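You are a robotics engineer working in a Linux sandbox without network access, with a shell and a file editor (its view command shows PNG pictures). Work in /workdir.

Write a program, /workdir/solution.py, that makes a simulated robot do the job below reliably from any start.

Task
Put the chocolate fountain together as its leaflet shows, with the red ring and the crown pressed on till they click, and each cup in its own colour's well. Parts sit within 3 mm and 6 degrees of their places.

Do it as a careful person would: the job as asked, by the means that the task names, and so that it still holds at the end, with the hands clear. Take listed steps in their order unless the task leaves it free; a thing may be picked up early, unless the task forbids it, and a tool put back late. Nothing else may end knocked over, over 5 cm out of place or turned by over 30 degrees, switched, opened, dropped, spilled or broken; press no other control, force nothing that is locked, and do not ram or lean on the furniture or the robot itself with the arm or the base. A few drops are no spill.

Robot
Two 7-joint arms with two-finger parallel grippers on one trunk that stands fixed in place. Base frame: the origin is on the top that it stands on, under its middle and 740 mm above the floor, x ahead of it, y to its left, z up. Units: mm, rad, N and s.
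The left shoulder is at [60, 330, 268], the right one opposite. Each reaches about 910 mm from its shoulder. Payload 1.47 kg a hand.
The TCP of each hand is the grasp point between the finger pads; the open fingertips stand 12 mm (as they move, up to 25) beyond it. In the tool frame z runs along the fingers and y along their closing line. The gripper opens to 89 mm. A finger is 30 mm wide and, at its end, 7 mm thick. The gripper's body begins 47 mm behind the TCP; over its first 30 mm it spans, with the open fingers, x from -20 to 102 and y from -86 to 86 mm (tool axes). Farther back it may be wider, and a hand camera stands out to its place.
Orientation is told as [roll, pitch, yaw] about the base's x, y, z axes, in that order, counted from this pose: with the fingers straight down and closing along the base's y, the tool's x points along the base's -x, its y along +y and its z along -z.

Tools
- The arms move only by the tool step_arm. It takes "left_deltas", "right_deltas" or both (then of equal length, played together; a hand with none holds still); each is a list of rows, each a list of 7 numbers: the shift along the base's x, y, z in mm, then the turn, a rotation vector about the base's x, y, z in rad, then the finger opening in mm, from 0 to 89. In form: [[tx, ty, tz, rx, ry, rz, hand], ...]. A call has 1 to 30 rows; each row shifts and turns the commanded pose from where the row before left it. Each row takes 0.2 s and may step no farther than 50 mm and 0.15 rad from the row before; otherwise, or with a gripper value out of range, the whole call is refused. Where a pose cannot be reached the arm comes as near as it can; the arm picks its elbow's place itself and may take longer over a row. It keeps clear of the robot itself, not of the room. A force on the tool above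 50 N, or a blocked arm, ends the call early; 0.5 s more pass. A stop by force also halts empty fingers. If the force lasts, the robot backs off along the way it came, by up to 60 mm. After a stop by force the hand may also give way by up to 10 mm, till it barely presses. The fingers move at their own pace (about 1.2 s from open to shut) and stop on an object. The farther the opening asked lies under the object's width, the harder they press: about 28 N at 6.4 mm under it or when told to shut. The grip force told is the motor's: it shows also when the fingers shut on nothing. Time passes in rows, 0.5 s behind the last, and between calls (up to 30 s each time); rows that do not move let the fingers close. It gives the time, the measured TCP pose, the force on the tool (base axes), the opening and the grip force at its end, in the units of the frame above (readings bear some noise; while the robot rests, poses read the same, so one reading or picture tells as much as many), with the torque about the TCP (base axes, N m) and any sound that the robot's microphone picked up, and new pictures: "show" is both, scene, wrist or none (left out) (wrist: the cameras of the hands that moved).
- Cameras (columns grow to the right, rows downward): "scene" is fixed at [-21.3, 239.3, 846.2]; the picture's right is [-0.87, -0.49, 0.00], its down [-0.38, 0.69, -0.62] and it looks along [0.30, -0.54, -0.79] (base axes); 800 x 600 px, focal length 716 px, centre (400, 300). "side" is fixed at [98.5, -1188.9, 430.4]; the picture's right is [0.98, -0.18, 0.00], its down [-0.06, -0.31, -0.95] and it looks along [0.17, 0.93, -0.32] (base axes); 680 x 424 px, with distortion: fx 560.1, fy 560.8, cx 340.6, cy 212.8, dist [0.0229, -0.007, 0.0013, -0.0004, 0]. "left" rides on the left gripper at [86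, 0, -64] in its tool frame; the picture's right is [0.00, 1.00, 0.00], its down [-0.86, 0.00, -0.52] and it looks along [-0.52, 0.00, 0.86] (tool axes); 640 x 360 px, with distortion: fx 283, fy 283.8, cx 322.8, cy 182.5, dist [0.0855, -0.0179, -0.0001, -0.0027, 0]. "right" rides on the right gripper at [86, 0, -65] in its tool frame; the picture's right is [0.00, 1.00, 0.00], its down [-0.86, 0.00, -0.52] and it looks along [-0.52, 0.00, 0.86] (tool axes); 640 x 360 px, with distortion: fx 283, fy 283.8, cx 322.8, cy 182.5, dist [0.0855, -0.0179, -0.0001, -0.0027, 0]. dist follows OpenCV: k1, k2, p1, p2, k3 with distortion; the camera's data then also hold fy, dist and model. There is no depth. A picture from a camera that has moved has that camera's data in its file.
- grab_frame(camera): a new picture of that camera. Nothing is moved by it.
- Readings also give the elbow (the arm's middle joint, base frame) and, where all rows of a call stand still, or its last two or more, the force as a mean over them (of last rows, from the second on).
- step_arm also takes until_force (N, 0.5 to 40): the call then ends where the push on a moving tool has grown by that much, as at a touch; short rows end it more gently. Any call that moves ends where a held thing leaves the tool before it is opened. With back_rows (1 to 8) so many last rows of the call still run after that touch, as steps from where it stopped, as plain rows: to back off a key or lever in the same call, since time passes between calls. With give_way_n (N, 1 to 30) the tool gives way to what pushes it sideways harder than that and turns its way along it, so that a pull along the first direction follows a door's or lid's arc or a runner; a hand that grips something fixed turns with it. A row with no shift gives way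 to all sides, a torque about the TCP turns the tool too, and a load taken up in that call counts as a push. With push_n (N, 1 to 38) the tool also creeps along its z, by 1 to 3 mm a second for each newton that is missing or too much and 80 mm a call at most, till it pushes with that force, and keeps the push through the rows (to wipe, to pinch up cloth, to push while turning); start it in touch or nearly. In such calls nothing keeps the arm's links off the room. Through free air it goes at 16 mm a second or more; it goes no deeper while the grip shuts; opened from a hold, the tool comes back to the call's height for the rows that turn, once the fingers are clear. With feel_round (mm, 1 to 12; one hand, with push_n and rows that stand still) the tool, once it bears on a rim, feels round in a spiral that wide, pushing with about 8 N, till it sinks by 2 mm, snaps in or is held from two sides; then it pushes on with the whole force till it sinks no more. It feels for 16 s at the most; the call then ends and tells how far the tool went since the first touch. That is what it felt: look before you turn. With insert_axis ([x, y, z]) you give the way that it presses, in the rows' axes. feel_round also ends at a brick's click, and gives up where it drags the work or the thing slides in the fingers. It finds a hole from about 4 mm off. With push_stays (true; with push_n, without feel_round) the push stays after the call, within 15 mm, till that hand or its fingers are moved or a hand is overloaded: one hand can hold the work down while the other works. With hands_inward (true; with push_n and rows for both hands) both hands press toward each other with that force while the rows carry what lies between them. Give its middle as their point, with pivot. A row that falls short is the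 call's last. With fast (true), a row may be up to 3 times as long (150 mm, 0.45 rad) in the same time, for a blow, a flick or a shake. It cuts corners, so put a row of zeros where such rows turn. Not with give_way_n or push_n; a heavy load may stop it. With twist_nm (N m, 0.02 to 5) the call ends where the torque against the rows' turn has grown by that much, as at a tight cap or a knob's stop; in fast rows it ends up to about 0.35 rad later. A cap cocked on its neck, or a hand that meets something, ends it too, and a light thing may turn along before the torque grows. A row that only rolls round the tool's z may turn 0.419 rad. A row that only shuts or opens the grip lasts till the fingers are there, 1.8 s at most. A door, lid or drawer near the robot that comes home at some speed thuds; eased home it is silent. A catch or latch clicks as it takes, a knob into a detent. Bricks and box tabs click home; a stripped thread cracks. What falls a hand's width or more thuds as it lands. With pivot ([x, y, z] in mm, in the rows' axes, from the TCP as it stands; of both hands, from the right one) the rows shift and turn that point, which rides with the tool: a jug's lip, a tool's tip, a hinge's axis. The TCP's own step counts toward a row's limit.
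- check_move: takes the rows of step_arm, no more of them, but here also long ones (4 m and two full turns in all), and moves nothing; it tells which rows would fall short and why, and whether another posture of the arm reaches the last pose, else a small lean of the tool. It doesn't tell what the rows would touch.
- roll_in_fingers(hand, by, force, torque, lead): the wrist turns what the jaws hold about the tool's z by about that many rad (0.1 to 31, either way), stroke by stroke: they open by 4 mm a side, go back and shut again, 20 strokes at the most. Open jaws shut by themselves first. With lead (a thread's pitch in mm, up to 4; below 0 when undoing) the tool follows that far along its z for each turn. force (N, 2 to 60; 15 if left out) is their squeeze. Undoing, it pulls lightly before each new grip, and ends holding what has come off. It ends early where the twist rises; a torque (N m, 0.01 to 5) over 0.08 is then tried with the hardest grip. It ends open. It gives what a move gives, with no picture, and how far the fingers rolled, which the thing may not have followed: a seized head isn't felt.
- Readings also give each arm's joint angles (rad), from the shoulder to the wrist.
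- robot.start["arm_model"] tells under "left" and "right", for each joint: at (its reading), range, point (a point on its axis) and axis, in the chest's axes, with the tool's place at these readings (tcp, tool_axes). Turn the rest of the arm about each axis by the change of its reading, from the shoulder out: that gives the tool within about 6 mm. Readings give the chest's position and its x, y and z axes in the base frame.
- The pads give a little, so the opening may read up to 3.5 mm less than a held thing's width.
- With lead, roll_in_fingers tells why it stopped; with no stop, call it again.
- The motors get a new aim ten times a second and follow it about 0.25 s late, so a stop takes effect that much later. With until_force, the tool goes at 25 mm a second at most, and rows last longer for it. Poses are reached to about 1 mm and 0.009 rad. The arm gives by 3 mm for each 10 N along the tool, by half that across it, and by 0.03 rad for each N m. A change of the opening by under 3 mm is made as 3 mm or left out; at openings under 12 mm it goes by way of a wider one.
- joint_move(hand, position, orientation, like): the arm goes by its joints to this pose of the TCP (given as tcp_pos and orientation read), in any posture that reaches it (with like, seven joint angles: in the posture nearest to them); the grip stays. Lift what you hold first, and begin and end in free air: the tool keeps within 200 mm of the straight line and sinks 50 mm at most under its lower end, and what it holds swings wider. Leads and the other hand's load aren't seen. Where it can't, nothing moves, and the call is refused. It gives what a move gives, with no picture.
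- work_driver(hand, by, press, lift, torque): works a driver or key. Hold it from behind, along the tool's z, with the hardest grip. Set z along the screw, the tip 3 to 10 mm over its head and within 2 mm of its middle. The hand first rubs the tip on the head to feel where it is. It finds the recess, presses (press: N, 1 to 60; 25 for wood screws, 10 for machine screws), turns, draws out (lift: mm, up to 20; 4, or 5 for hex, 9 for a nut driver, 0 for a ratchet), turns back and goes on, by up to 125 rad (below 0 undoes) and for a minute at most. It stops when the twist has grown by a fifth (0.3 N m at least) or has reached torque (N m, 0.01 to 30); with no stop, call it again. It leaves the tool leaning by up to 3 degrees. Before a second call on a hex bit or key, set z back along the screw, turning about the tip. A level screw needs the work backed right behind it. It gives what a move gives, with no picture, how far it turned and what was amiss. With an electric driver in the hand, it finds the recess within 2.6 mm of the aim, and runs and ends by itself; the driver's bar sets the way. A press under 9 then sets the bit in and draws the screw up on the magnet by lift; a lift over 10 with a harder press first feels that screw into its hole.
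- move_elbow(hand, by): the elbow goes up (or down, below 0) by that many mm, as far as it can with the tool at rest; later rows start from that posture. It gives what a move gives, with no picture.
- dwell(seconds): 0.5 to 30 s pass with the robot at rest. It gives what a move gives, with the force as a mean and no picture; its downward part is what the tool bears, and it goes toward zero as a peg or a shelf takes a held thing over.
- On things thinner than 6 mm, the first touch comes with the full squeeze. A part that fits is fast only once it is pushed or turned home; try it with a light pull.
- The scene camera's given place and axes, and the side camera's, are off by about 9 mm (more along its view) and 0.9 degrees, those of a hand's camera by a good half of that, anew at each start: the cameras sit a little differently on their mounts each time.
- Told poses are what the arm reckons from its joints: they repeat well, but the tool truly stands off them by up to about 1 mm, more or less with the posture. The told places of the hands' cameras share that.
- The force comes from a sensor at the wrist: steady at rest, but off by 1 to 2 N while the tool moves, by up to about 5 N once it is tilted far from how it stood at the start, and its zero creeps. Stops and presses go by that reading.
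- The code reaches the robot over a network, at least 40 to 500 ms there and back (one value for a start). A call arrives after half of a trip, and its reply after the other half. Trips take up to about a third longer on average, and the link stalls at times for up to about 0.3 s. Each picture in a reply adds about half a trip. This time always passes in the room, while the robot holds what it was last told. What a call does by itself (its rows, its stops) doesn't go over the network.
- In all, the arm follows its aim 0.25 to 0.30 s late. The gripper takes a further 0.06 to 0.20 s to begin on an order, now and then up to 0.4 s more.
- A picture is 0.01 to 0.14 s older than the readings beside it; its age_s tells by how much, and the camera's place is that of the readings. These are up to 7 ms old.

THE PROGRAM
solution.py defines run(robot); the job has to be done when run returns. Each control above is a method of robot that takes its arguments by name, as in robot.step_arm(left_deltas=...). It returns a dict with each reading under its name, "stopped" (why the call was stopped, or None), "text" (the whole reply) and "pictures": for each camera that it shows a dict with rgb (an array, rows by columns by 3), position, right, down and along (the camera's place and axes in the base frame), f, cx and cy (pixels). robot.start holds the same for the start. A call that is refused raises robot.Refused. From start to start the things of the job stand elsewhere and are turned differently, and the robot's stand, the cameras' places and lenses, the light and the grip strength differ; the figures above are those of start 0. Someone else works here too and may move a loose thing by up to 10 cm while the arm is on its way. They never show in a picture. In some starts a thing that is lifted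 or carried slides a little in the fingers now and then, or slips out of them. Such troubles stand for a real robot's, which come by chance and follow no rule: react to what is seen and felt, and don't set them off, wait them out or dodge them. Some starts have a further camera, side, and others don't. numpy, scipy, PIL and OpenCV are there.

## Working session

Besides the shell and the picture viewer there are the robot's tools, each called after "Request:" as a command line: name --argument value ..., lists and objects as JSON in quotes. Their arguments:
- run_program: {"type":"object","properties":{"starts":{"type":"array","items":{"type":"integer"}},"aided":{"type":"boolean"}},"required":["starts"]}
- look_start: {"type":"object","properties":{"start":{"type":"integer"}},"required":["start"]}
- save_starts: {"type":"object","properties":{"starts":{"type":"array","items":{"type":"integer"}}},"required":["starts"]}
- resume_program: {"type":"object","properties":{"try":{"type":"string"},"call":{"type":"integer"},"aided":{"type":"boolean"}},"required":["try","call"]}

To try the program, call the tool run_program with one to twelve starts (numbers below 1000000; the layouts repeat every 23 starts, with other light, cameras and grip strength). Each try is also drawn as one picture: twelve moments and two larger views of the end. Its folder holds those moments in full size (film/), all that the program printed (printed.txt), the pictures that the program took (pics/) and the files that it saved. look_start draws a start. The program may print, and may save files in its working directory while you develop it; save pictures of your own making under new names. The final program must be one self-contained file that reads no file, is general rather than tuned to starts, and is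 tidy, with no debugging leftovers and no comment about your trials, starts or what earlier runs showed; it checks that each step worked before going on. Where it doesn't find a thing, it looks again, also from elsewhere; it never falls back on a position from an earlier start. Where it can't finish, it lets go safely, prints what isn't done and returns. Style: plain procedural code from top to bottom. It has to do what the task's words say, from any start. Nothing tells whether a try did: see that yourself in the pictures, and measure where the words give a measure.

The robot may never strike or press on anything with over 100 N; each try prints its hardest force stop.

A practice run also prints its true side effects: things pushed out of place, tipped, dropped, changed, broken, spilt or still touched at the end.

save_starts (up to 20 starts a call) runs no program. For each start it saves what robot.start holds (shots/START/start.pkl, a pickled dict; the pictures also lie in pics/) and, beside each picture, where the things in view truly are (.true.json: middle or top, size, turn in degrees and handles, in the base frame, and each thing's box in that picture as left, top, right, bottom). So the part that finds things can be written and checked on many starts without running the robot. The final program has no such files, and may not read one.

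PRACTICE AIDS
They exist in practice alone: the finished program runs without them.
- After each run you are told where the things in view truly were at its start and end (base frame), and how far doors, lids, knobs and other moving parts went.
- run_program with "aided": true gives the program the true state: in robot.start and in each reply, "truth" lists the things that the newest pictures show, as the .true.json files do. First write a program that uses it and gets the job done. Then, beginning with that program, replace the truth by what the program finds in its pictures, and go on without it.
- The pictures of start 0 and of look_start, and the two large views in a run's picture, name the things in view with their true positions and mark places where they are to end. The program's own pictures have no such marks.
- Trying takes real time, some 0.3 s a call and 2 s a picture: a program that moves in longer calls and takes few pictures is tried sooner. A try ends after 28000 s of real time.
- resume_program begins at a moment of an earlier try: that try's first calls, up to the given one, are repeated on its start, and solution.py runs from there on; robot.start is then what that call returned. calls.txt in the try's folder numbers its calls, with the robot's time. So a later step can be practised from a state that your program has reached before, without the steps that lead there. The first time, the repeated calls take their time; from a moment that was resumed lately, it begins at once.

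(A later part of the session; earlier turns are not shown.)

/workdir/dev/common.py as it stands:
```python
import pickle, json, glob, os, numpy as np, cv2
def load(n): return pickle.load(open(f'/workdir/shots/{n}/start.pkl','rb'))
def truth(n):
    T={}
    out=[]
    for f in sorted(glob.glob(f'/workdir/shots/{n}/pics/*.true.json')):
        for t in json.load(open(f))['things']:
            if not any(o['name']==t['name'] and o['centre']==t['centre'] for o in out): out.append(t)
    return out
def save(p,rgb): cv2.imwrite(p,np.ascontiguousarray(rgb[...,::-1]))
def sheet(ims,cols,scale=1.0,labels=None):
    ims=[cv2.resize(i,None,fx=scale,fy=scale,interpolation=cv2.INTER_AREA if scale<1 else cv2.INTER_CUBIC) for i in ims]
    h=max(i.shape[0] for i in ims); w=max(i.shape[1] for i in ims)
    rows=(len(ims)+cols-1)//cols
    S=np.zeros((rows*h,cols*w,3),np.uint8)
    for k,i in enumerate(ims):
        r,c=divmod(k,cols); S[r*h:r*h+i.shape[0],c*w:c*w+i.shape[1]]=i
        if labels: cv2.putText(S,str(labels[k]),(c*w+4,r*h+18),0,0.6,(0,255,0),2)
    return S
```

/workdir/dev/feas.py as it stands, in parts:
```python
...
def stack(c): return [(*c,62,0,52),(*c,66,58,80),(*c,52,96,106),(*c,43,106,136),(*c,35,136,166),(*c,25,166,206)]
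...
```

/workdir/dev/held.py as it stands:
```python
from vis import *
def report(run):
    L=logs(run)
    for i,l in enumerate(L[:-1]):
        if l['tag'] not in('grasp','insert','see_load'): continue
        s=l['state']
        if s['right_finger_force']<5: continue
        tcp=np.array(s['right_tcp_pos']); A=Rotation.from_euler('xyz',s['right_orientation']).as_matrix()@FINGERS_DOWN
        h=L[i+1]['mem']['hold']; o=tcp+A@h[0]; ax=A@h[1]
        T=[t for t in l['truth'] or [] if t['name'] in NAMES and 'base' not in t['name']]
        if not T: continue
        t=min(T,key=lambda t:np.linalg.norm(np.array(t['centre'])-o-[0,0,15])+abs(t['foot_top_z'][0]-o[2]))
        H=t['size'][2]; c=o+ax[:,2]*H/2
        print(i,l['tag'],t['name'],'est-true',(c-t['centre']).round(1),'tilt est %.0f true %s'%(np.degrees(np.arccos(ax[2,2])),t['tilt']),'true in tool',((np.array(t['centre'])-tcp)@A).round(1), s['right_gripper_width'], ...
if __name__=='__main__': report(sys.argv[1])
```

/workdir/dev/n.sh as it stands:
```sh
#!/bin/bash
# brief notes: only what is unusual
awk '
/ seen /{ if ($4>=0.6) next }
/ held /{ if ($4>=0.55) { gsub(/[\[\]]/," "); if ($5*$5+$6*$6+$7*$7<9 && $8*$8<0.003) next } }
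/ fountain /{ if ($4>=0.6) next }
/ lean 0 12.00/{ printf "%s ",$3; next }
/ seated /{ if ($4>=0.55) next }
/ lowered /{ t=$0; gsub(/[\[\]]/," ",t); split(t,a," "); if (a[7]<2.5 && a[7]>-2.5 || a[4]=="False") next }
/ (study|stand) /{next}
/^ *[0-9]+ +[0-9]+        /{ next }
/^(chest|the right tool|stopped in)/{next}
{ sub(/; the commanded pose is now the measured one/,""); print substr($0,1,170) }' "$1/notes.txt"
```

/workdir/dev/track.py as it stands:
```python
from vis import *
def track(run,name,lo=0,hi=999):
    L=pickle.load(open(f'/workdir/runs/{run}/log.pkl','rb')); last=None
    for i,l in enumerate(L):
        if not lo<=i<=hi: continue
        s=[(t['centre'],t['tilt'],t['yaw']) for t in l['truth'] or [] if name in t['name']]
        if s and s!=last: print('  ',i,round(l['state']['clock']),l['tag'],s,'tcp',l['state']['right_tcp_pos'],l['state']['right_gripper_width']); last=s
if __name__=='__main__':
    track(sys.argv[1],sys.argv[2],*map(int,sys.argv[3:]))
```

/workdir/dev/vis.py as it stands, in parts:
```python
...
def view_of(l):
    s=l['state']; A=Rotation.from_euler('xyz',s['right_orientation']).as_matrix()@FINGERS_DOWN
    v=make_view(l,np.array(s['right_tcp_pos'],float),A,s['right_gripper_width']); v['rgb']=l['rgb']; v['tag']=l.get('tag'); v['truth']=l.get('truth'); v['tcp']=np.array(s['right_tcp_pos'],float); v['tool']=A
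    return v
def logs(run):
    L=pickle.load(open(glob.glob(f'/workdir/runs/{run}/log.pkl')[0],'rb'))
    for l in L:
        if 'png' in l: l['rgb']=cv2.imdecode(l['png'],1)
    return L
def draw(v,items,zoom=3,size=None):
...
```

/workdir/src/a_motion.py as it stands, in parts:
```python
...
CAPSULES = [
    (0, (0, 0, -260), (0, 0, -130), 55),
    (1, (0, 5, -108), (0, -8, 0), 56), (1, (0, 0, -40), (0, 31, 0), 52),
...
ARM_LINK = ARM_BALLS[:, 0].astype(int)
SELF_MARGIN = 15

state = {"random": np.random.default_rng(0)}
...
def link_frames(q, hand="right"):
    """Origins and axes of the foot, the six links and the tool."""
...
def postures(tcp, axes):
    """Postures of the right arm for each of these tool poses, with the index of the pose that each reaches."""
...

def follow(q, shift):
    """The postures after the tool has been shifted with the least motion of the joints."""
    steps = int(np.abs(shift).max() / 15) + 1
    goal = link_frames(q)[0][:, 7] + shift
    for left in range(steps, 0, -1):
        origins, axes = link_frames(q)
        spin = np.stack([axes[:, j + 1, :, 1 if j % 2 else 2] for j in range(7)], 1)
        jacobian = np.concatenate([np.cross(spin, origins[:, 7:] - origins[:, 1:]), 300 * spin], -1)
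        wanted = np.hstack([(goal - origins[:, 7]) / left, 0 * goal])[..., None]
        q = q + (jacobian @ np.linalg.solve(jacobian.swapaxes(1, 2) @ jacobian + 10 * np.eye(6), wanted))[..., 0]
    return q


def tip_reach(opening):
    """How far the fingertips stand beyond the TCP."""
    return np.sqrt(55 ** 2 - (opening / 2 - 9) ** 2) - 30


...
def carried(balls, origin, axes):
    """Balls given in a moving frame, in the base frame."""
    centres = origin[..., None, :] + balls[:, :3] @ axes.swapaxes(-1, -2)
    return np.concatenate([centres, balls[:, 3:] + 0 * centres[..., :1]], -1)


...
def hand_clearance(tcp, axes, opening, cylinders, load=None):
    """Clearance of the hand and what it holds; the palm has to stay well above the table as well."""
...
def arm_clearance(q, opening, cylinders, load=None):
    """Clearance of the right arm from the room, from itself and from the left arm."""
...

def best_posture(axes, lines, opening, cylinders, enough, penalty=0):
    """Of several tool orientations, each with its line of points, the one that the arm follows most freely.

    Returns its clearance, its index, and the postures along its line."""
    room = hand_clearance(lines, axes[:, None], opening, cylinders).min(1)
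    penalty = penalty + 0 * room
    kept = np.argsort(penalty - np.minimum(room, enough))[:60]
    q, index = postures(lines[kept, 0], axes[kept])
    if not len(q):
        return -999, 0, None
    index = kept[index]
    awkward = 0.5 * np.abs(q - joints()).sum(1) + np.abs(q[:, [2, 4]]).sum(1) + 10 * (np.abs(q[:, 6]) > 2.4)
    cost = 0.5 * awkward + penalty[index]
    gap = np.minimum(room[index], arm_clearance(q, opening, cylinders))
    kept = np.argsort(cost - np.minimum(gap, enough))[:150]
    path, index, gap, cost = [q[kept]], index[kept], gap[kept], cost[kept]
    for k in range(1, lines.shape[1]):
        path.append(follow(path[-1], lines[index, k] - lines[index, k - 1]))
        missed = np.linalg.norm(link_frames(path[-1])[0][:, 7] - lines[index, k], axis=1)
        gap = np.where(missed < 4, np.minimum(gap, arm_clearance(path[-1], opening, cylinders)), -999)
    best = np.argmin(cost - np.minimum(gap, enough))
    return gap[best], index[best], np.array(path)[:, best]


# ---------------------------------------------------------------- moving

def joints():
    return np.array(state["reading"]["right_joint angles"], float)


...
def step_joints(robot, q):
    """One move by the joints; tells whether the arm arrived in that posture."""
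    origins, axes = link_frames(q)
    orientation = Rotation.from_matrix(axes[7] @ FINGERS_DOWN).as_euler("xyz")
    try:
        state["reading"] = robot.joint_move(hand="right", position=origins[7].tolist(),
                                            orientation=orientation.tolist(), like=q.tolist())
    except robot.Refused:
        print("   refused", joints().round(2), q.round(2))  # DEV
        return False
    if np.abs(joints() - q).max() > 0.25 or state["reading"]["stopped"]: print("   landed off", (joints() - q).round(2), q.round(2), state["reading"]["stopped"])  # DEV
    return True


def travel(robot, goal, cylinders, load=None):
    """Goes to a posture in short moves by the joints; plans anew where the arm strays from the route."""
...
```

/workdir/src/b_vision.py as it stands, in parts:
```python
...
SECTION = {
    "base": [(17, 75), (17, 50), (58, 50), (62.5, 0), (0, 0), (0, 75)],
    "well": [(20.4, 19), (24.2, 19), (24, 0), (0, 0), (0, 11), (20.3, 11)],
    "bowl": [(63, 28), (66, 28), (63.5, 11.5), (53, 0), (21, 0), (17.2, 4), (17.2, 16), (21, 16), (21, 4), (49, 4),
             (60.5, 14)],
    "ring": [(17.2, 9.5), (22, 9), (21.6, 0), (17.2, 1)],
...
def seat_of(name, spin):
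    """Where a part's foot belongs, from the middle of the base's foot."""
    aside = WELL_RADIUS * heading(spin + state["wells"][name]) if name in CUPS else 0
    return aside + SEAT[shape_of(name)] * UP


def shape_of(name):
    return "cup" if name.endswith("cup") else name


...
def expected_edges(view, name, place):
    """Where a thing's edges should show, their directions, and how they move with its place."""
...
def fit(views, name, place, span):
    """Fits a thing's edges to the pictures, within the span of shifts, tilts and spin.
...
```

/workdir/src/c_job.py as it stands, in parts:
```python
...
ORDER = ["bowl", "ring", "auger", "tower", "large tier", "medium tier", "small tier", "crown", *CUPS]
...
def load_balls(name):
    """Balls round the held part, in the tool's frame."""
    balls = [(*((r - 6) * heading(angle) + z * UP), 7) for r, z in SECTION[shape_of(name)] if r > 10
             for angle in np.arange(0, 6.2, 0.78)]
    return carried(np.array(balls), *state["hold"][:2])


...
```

```bash
cd /workdir && sed -n 3,40p runs/021_start53/notes.txt | cut -c1-150; python3 dev/track.py 021_start53 base 12 32 | cut -c1-120; sed -n 1,16p /tmp/h53.txt
```

```text
 14  107 study 3 [210.5 -340.2 0.0] 1.60 ([5.1 -1.8 2.6 2.4 -2.1 3.5] 0.24)
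 14  107 stand 106.44 140.94 -15 39 -0.20
 14  107 base lean 0 12.00
 15  113    seen 0.92 [0.1 -0.1 0.0]
 16  121    seen 0.93 [0.3 -0.4 0.0]
 17  128    held 0.92 [-0.4 -0.1 0.0] 0.00 33.60
 17  135    slid [0.5 -0.9 -6.8] None
 20  161 study 3 [197.0 -304.4 0.0] 1.42 ([5.2 -2.0 2.7 2.2 -2.2 3.4] 0.25)
 20  161 bowl lean 0 12.00
 21  173    seen 0.84 [-0.8 0.6 0.0]
 22  181    seen 0.84 [-0.3 0.0 0.0]
 23  189    held 0.89 [0.2 0.3 -0.0] 0.00 42.00
 23  193    refused [0.9 -0.4 0.1 2.7 0.8 0.3 0.9] [1.0 -0.5 -0.1 2.7 1.5 -0.2 -0.0]
 23  194    refused [0.9 -0.5 -0.0 2.7 1.1 0.1 0.4] [1.0 -0.6 -0.2 2.7 1.7 -0.3 -0.3]
 23  196    refused [0.9 -0.5 -0.1 2.7 1.4 -0.1 0.1] [1.0 -0.6 -0.3 2.7 2.1 -0.6 -0.9]
 24  204    held 0.77 [0.0 -0.2 -0.0] 0.00 42.00
 24  204    fountain 0.74 [0.9 -0.7 0.0] 0.02
 25  208    held 0.81 [0.1 0.1 0.2] -0.00 42.00
 25  213    lowered True [-0.1 0.1 21.8] 
 25  218    pressed [197.3 -305.0 69.0]  [[1.0, -0.0, 10.0], [1.0, -0.0, 12.0], [1.0, -0.0, 14.0]] None
 25  221    lowered True [0.1 0.3 20.6] 
 25  228    felt [198.0 -304.6 64.9] [0.524, -2.094]
the right tool went since the first touch: [0.6, 0.3, -5.4]
chest position: [-0.0, 0.0, 267.9]
chest axes: [[1.0, 0.0, 0.0], [0.0, 1.0, 0.0], [0.0, 0.0, 1.0]]
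stopped in row 5 (right hand): it sank and bears again, or is held from two sides; the commanded pose is now the measured one
 25  229    lowered True [0.1 0.5 14.9] 
 25  232    pressed [197.9 -304.6 64.7]  [[-2.0, 0.0, 8.0], [-2.0, 0.0, 11.0], [-3.0, 0.0, 13.0]] None
 25  235    lowered True [0.0 0.6 14.6] 
 26  246    held 0.74 [-2.7 -0.6 -1.0] 0.11 42.00
 26  246    fountain 0.71 [2.2 0.7 0.0] -0.00
 27  250    held 0.73 [-0.1 0.2 0.1] 0.00 42.00
 27  258    lowered True [0.3 -0.4 11.9] 
 27  263    pressed [200.0 -304.7 58.1]  [[0.0, 0.0, 5.0], [1.0, 0.0, 7.0], [0.0, 0.0, 8.0]] None
 27  265    lowered True [0.6 -0.1 7.3] 
 27  274    felt [201.7 -304.4 49.3] [0.175, -0.349]
the right tool went since the first touch: [0.7, 0.2, -3.1]
chest position: [-0.0, 0.0, 267.9]
   12 94 study_base [([211.0, -314.0, 44.0], 0, -178.0)] tcp [212.0, -339.8, 170.1] 59.6
   18 146 study_base [([202.0, -278.0, 44.0], 0, 171.0)] tcp [198.4, -303.4, 170.0] 59.6
   26 246 insert [([204.0, -278.0, 44.0], 0, 172.0)] tcp [198.2, -305.5, 186.3] 42.0
   28 279 fit_part [([205.0, -278.0, 44.0], 0, 172.0)] tcp [200.8, -303.6, 159.4] 50.4
17  large tier e [-49. 147.5 -0.5] te 0 true 0 T [-151.8 -31.6 65.4] 33.6 25.0
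23  bowl e [-0.8 0.8 0. ] te 0 true 0 T [ 0.9 0.4 15.7] 42.0 25.0
24  bowl e [-0.8 0.1 0.2] te 0 true 0 T [ 0.5 -0.3 15.9] 42.0 24.5
25  bowl e [-1.5 0.5 0. ] te 0 true 0 T [ 1.3 -0.2 15.5] 42.0 24.8
26  bowl e [-0.8 -0.2 0. ] te 6 true 6 T [ 0.6 0.3 16.3] 42.0 24.7
27  bowl e [-0.8 0.3 0.2] te 0 true 1 T [ 0.3 -0. 16.5] 42.0 24.9
31  sealing ring e [-0.5 0.7 0.3] te 0 true 0 T [ 0.2 0.6 20.3] 42.4 27.1
32  sealing ring e [-0.1 0.2 -0.1] te 2 true 1 T [-0.1 -0.5 20.6] 42.4 27.1
33  sealing ring e [-1. -0.4 0.6] te 1 true 2 T [ 0.3 0.6 20.6] 42.4 27.3
37  auger e [-1. 0.3 -0.4] te 0 true 0 T [ 0.1 0.1 18.5] 24.8 27.7
38  auger e [ 0.2 -0.9 -0.5] te 1 true 0 T [ 1.1 0.2 18.8] 24.8 27.6
39  auger e [ 0.4 -0.3 -0.2] te 0 true 1 T [ 0.3 -0.7 18.6] 24.8 27.2
43  tower e [-0.9 -0.2 -0.4] te 0 true 0 T [-4.7 -0. 45.9] 40.7 23.6
44  tower e [-1.1 -0.3 0.8] te 0 true 0 T [-4.2 0.6 46.1] 40.7 23.4
45  tower e [-1. 0.4 0.9] te 1 true 0 T [-4.3 0.3 45.8] 40.7 23.5
49  large tier e [-0.3 0.2 -0.3] te 0 true 0 T [-0.7 -0.3 25.1] 54.4 24.4
```

```bash
cd /workdir
cd dev && cat > cupfit.py <<'EOF'
from vis import *
np.set_printoptions(linewidth=200,suppress=True)
ims=[]
for run,ids in (('021_start49',(115,116,117)),('021_start53',(88,89,90)),('021_start57',(65,66,67))):
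    L=logs(run)
    for i in ids:
        l=L[i]; v=view_of(l); state.update(l['mem']); h=L[ids[0]+1]['mem']['hold']
        place=(v['tcp']+v['tool']@h[0],v['tool']@h[1],h[2]); ims.append(draw(v,[('pink cup',place)],4,450))
save('/tmp/a.png',sheet(ims,3))
EOF
python3 cupfit.py
```

```text
(no output)
```

View /tmp/a.png

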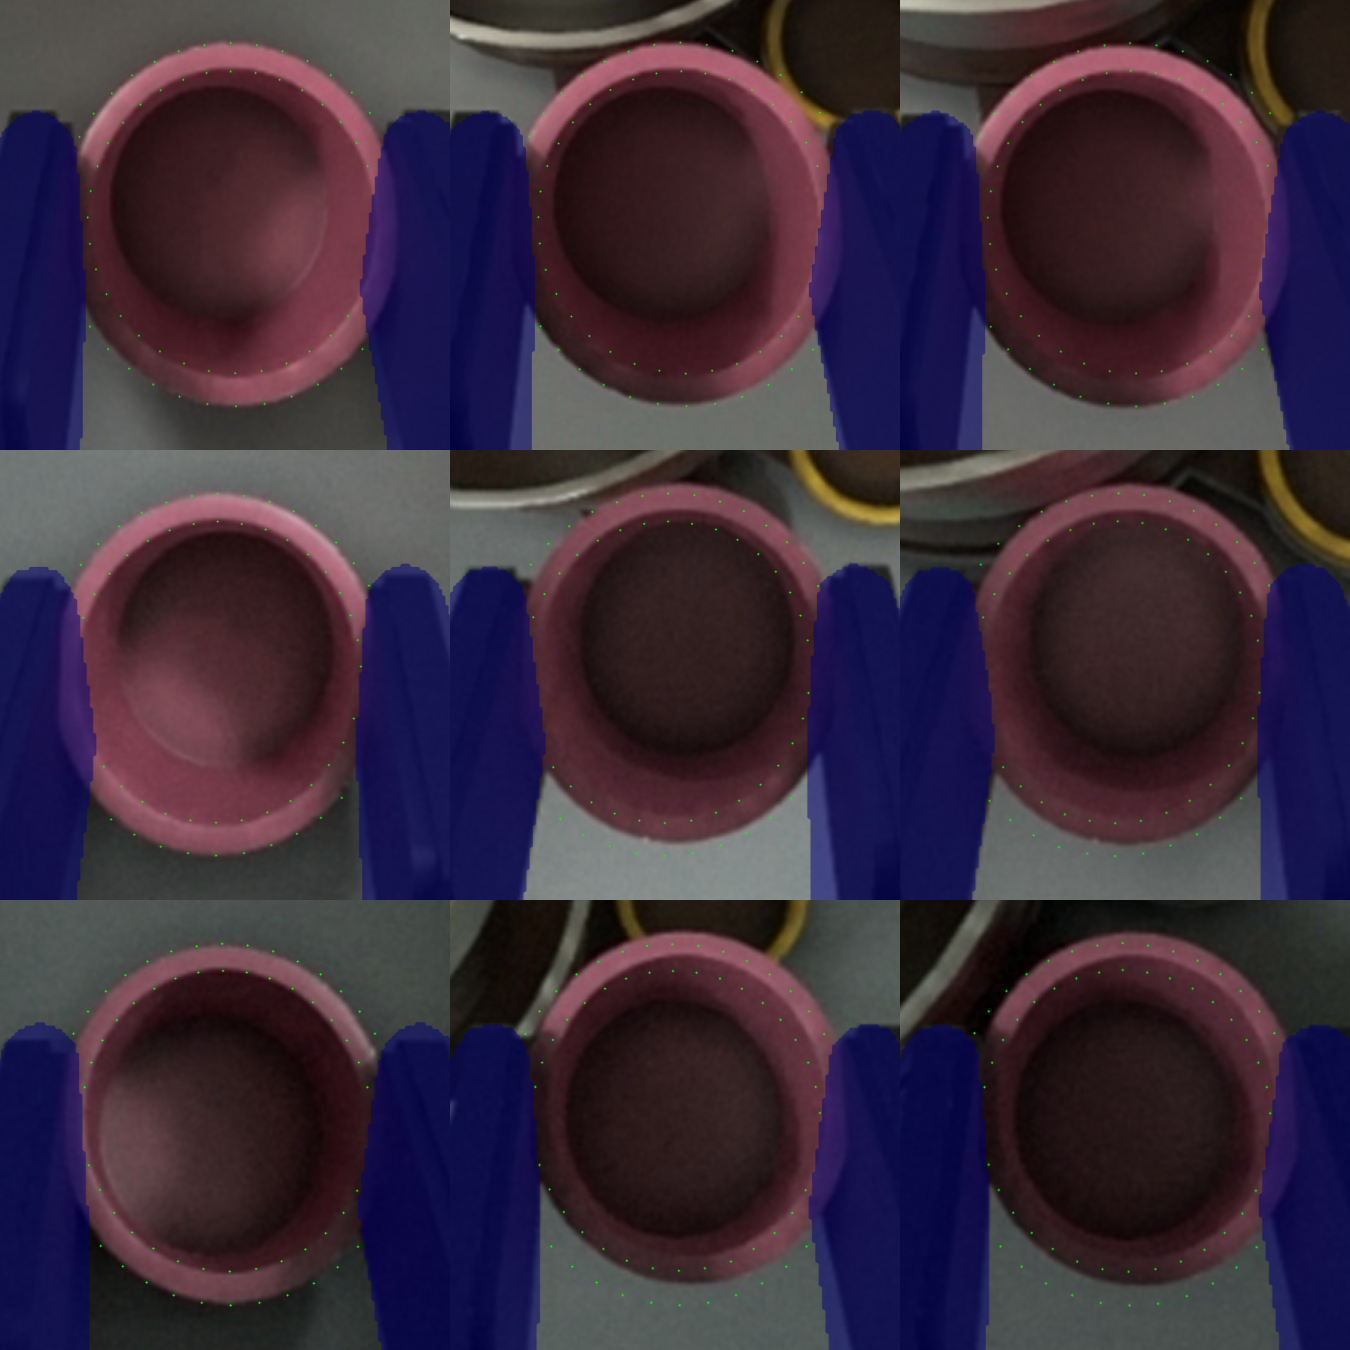

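```bash
cd /workdir/dev && cat > cupfit2.py <<'EOF'
from vis import *
np.set_printoptions(linewidth=200,suppress=True)
D=[]
for s in range(47,58):
    L=pickle.load(open(f'/workdir/runs/021_start{s}/log.pkl','rb'))
    for i,l in enumerate(L[:-1]):
        if l['tag']=='insert' and L[i-1]['tag']=='grasp' and len(l['mem']['fitted'])>=8:
            l['rgb']=cv2.imdecode(l['png'],1); v=view_of(l); h=l['mem']['hold']
            t=min([t for t in l['truth'] if 'cup' in t['name']],key=lambda t:np.linalg.norm(t['centre']-v['tcp']))
            D.append((l['mem'],v,(v['tcp']+v['tool']@h[0],v['tool']@h[1],h[2]),t))
print(len(D))
def test(sec,tilt):
    SECTION['cup']=sec; out=[]
    for m,v,p,t in D:
        state.update(m); (o,a,_),sh=fit([v],'pink cup',p,[6,2,12,0,tilt,0])
        out.append([*(o+17*a[:,2]-t['centre']),np.degrees((p[1].T@a)[0,2]),t['tilt'],sh[0]])
    out=np.array(out); print(sec[-2:],tilt,'mean',out.mean(0).round(2),'sd',out.std(0).round(2))
rim=[(16.75, 34), (20.1, 34), (20, 0), (0, 0)]
test(rim+[(0,6),(16.75,6)],0.25); test(rim+[(0,6),(16.75,6)],0)
for r,z in ((14.8,6),(14.3,6),(15.3,6),(15.2,3),(14,10)): test(rim+[(0,z),(r,z)],0.25)
EOF
python3 cupfit2.py
cat > fount2.py <<'EOF'
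from vis import *
import c_job as J
np.set_printoptions(linewidth=200,suppress=True)
R={}
for s in (47,48,49,51,54,55,56,57):
    L=pickle.load(open(f'/workdir/runs/021_start{s}/log.pkl','rb'))
    for i,l in enumerate(L[:-1]):
        if l['tag']=='insert' and L[i-1]['tag']=='insert' and L[i-2]['tag']=='grasp':
            l['rgb']=cv2.imdecode(l['png'],1); v=view_of(l); state.update(l['mem']); name=J.ORDER[len(state['fitted'])]
            v['load']=carried(J.load_balls(name),v['tcp'],v['tool'])[:,:3]
            p,sh=fit([v],'base',state['base'],[8,8,0,0,0,0.05]); seat=lambda b:b[0]+seat_of(name,b[2])
            R.setdefault(shape_of(name),[]).append([sh[0],np.linalg.norm(seat(p)-seat(state['base'])),len(expected_edges(v,'base',p)[0])])
for k,v in R.items(): v=np.array(v); print(k,'share min %.2f'%v[:,0].min(),'shift',np.sort(v[:,1]).round(1)[-8:],'pts',v[:,2].min())
EOF
python3 fount2.py
```

```text
30
[(0, 6), (16.75, 6)] 0.25 mean [-0.25  0.04 -2.15 -1.18  0.47  0.92] sd [1.29 1.98 0.84 4.36 0.72 0.06]
[(0, 6), (16.75, 6)] 0 mean [-0.25 -0.34 -1.89 -0.    0.47  0.92] sd [1.29 1.65 0.77 0.   0.72 0.05]
[(0, 6), (14.8, 6)] 0.25 mean [-0.2   0.04 -2.08 -1.72  0.47  0.92] sd [1.28 1.81 0.84 3.54 0.72 0.05]
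[(0, 6), (14.3, 6)] 0.25 mean [-0.25 -0.08 -2.02 -2.16  0.47  0.92] sd [1.29 1.8  0.84 3.61 0.72 0.05]
[(0, 6), (15.3, 6)] 0.25 mean [-0.27 -0.1  -2.06 -1.91  0.47  0.92] sd [1.27 1.95 0.87 3.81 0.72 0.05]
[(0, 3), (15.2, 3)] 0.25 mean [-0.25 -0.12 -2.06 -1.85  0.47  0.92] sd [1.26 1.87 0.88 3.66 0.72 0.05]
[(0, 10), (14, 10)] 0.25 mean [-0.24 -0.47 -1.8  -0.89  0.47  0.85] sd [1.28 1.97 1.04 4.87 0.72 0.05]
bowl share min 0.66 shift [0.1 0.1 0.2 0.2 0.3 0.3 0.5 1.2] pts 81.0
ring share min 0.77 shift [0.1 0.2 0.2 0.3 0.3 0.4 0.5 0.6] pts 470.0
auger share min 0.79 shift [0.1 0.1 0.1 0.2 0.2 0.2 0.3 0.3] pts 527.0
tower share min 0.79 shift [0.1 0.1 0.1 0.1 0.3 0.4 0.4 0.5] pts 508.0
large tier share min 0.63 shift [0.1 0.1 0.1 0.1 0.2 0.2 0.3 0.3] pts 454.0
medium tier share min 0.67 shift [0.1 0.1 0.1 0.2 0.2 0.2 0.3 0.4] pts 535.0
small tier share min 0.67 shift [0.1 0.1 0.1 0.2 0.2 0.4 0.4 0.4] pts 607.0
crown share min 0.69 shift [0.1 0.1 0.1 0.2 0.2 0.3 0.4 0.5] pts 686.0
cup share min 0.65 shift [0.5 0.6 0.6 0.6 0.6 0.7 0.8 1.7] pts 409.0
```

```bash
cd /workdir && cp -r src dev/src_v1 && python3 - <<'EOF'
p='src/a_motion.py'; s=open(p).read()
a=s.index('def follow('); b=s.index('def tip_reach(')
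s=s[:a]+'''def follow(q, tcp, axes):
    """The postures once the tool has gone on to these poses with the least motion of the joints, and which got there."""
    for _ in range(30):
        origins, frames = link_frames(q)
        error = np.hstack([tcp - origins[:, 7], 150 * np.cross(frames[:, 7], axes, axis=-2).sum(-1)])
        size = np.linalg.norm(error, axis=1) + 1e-9
        if size.max() < 1:
            break
        spin = np.stack([frames[:, j + 1, :, 1 if j % 2 else 2] for j in range(7)], 1)
        jacobian = np.concatenate([np.cross(spin, origins[:, 7:] - origins[:, 1:]), 300 * spin], -1)
        wanted = (error * np.minimum(20 / size, 1)[:, None])[..., None]
        q = q + (jacobian @ np.linalg.solve(jacobian.swapaxes(1, 2) @ jacobian + 10 * np.eye(6), wanted))[..., 0]
    return q, size < 3


'''+s[b:]
s=s.replace("(0, (0, 0, -260), (0, 0, -130), 55),","(0, (0, 0, -260), (0, 0, -190), 70), (0, (0, 0, -160), (0, 0, -130), 58),")
a=s.index('def best_posture('); b=s.index('# ---------------------------------------------------------------- moving')
s=s[:a]+'''def free_postures(axes, lines, opening, cylinders, penalty):
    """Ways for the arm to follow one of several lines of points, each line with its own tool orientation.

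    Returns the postures at the end of the line and, for each, its line's index, its clearance and a cost."""
    room = hand_clearance(lines, axes[:, None], opening, cylinders).min(1)
    roomy = np.nonzero(room > 0)[0]
    q, index = postures(lines[roomy, 0], axes[roomy])
    index = roomy[index]
    gap, awkward = room[index], 0.5 * np.abs(q[:, [2, 4]]).sum(1) + 4 * (np.abs(q[:, 6]) > 2.4)
    for k in range(lines.shape[1]):
        if len(q):
            q, reached = follow(q, lines[index, k], axes[index])
            gap = np.minimum(gap, arm_clearance(q, opening, cylinders)) - 999 * ~reached
            merit = np.minimum(gap, ENOUGH_ROOM) - penalty[index]
            kept = np.nonzero((gap > 0) & (merit > merit.max() - 10))[0]
            kept = kept[np.argsort(gap[kept])[::-1][::len(kept) // 400 + 1]]
            q, index, gap, awkward = q[kept], index[kept], gap[kept], awkward[kept]
    return q, index, gap, awkward + penalty[index] - np.minimum(gap, ENOUGH_ROOM)


def joint_distance(a, b):
    return np.abs(a - b) @ [1, 1, 2, 1, 2, 1, 0.7]


'''+s[b:]
s=s.replace("SELF_MARGIN = 15\n","SELF_MARGIN, ENOUGH_ROOM = 15, 15\n")
s=s.replace('''    except robot.Refused:
        print("   refused", joints().round(2), q.round(2))  # DEV
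''','''    except robot.Refused:
        print("   refused", joints().round(2), q.round(2), str(sys.exc_info()[1])[:160])  # DEV
''')
s+='''

def go_to_any(robot, axes, points, opening, cylinders, penalty):
    """Takes the empty hand to the handiest of several poses; tells whether it got there."""
    q, _, _, cost = free_postures(axes, points[:, None], opening, cylinders, penalty)
    cost = cost + 0.25 * joint_distance(q, joints())
    for _ in range(2):
        if len(q) and travel(robot, q[np.argmin(cost)], cylinders):
            return True
        cost = cost + 20 * (joint_distance(q, q[np.argmin(cost)]) < 2) if len(q) else cost
    return False
'''
open(p,'w').write(s)
EOF
grep -n "best_posture\|follow(" src/*.py dev/*.py | cut -c1-140; cat dev/plan.py
```

```text
src/a_motion.py:86:def follow(q, tcp, axes):
src/a_motion.py:192:            q, reached = follow(q, lines[index, k], axes[index])
src/c_job.py:36:        gap, _, path = best_posture(axes, points, 0, cylinders, 20, 10 * np.abs(aside))
src/c_job.py:86:        gap, _, path = best_posture(axes[sector], points, 60, obstacles(), 20, np.abs(np.arange(12) - 5.5))
src/c_job.py:152:    gap, index, path = best_posture(axes, lines, opening, cylinders, 15, state["shunned"])
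dev/cover.py:14:        g,i,P=best_posture(A,(eye-A@[86,0,-65])[:,None],0,cyl,25)
dev/cupgap.py:26:        q2=follow(q[None],np.array([[0,0,10.5+over-z]]))[0]
dev/mech2.py:23:            g,i,P=best_posture(AA,lines,op,cyl,15); print('plan',g,i,P.round(2)); assert travel(robot,P[-1],cyl,load)
dev/old_survey_solution.py:12:        g,i,P=best_posture(AA,lines,0,cyl,20,np.abs(d)*5); print(round(float(g)),i,P.round(2))
dev/x.py:16:    g,i,P=best_posture(A,lines,opening,cyl,15); print('plan',round(float(g),1),i,P[-1].round(2))
from vis import *
from c_job import *
import c_job, devlog
for r in SURVEYS:
    L=logs(r); T=truths(L); state.update(reading=L[2]['state'],fitted=[],shunned=np.zeros(36))
    q=L[2]['state']['left_joint angles']; state['left arm']=np.vstack([arm_balls(q,'left'),carried(palm_balls(89),*tool_pose('left'))])[::2]
    cups=iter(CUPS); state['loose']={}; lf=None
    for n,xy,spin,_ in T:
        if n=='base': state['base']=flat(*xy,0,spin)
        elif n=='leaflet': lf=xy
        else: state['loose'][next(cups) if n=='cup' else n]=flat(*xy)
    state['leaflets']=[(lf[0]-101,lf[1],220),(lf[0]-101,lf[1]+1000,400)]
    c_job.note=lambda *a: out.append(a); out=[]
    st=roomier_stand(); s='%s L%2d '%(r[9:],int(r[9:])%23)+'%3.0f>%3.0f %3d %3d %5.2f'%out[-1][1:]+('*' if st else ' ')
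    if st:
        choose_hold('base',state['base'][0],100); s+=' ba %.2g/%.0f'%out[-1][2:]
        state['base']=flat(*st[0],state['base'][2]+st[1])
    for n in ORDER:
        if n in state['loose']:
            choose_hold(n,state['loose'][n][0],max(height_of(n)-GRASP[shape_of(n)][1]+50,100))
            if out[-1][3]<10 or out[-1][2] not in (0,0.7): s+=' %s %.2g/%.0f'%(n[:2],*out[-1][2:])
            del state['loose'][n]
        state['fitted'].append(n)
    print(s,flush=True)
```

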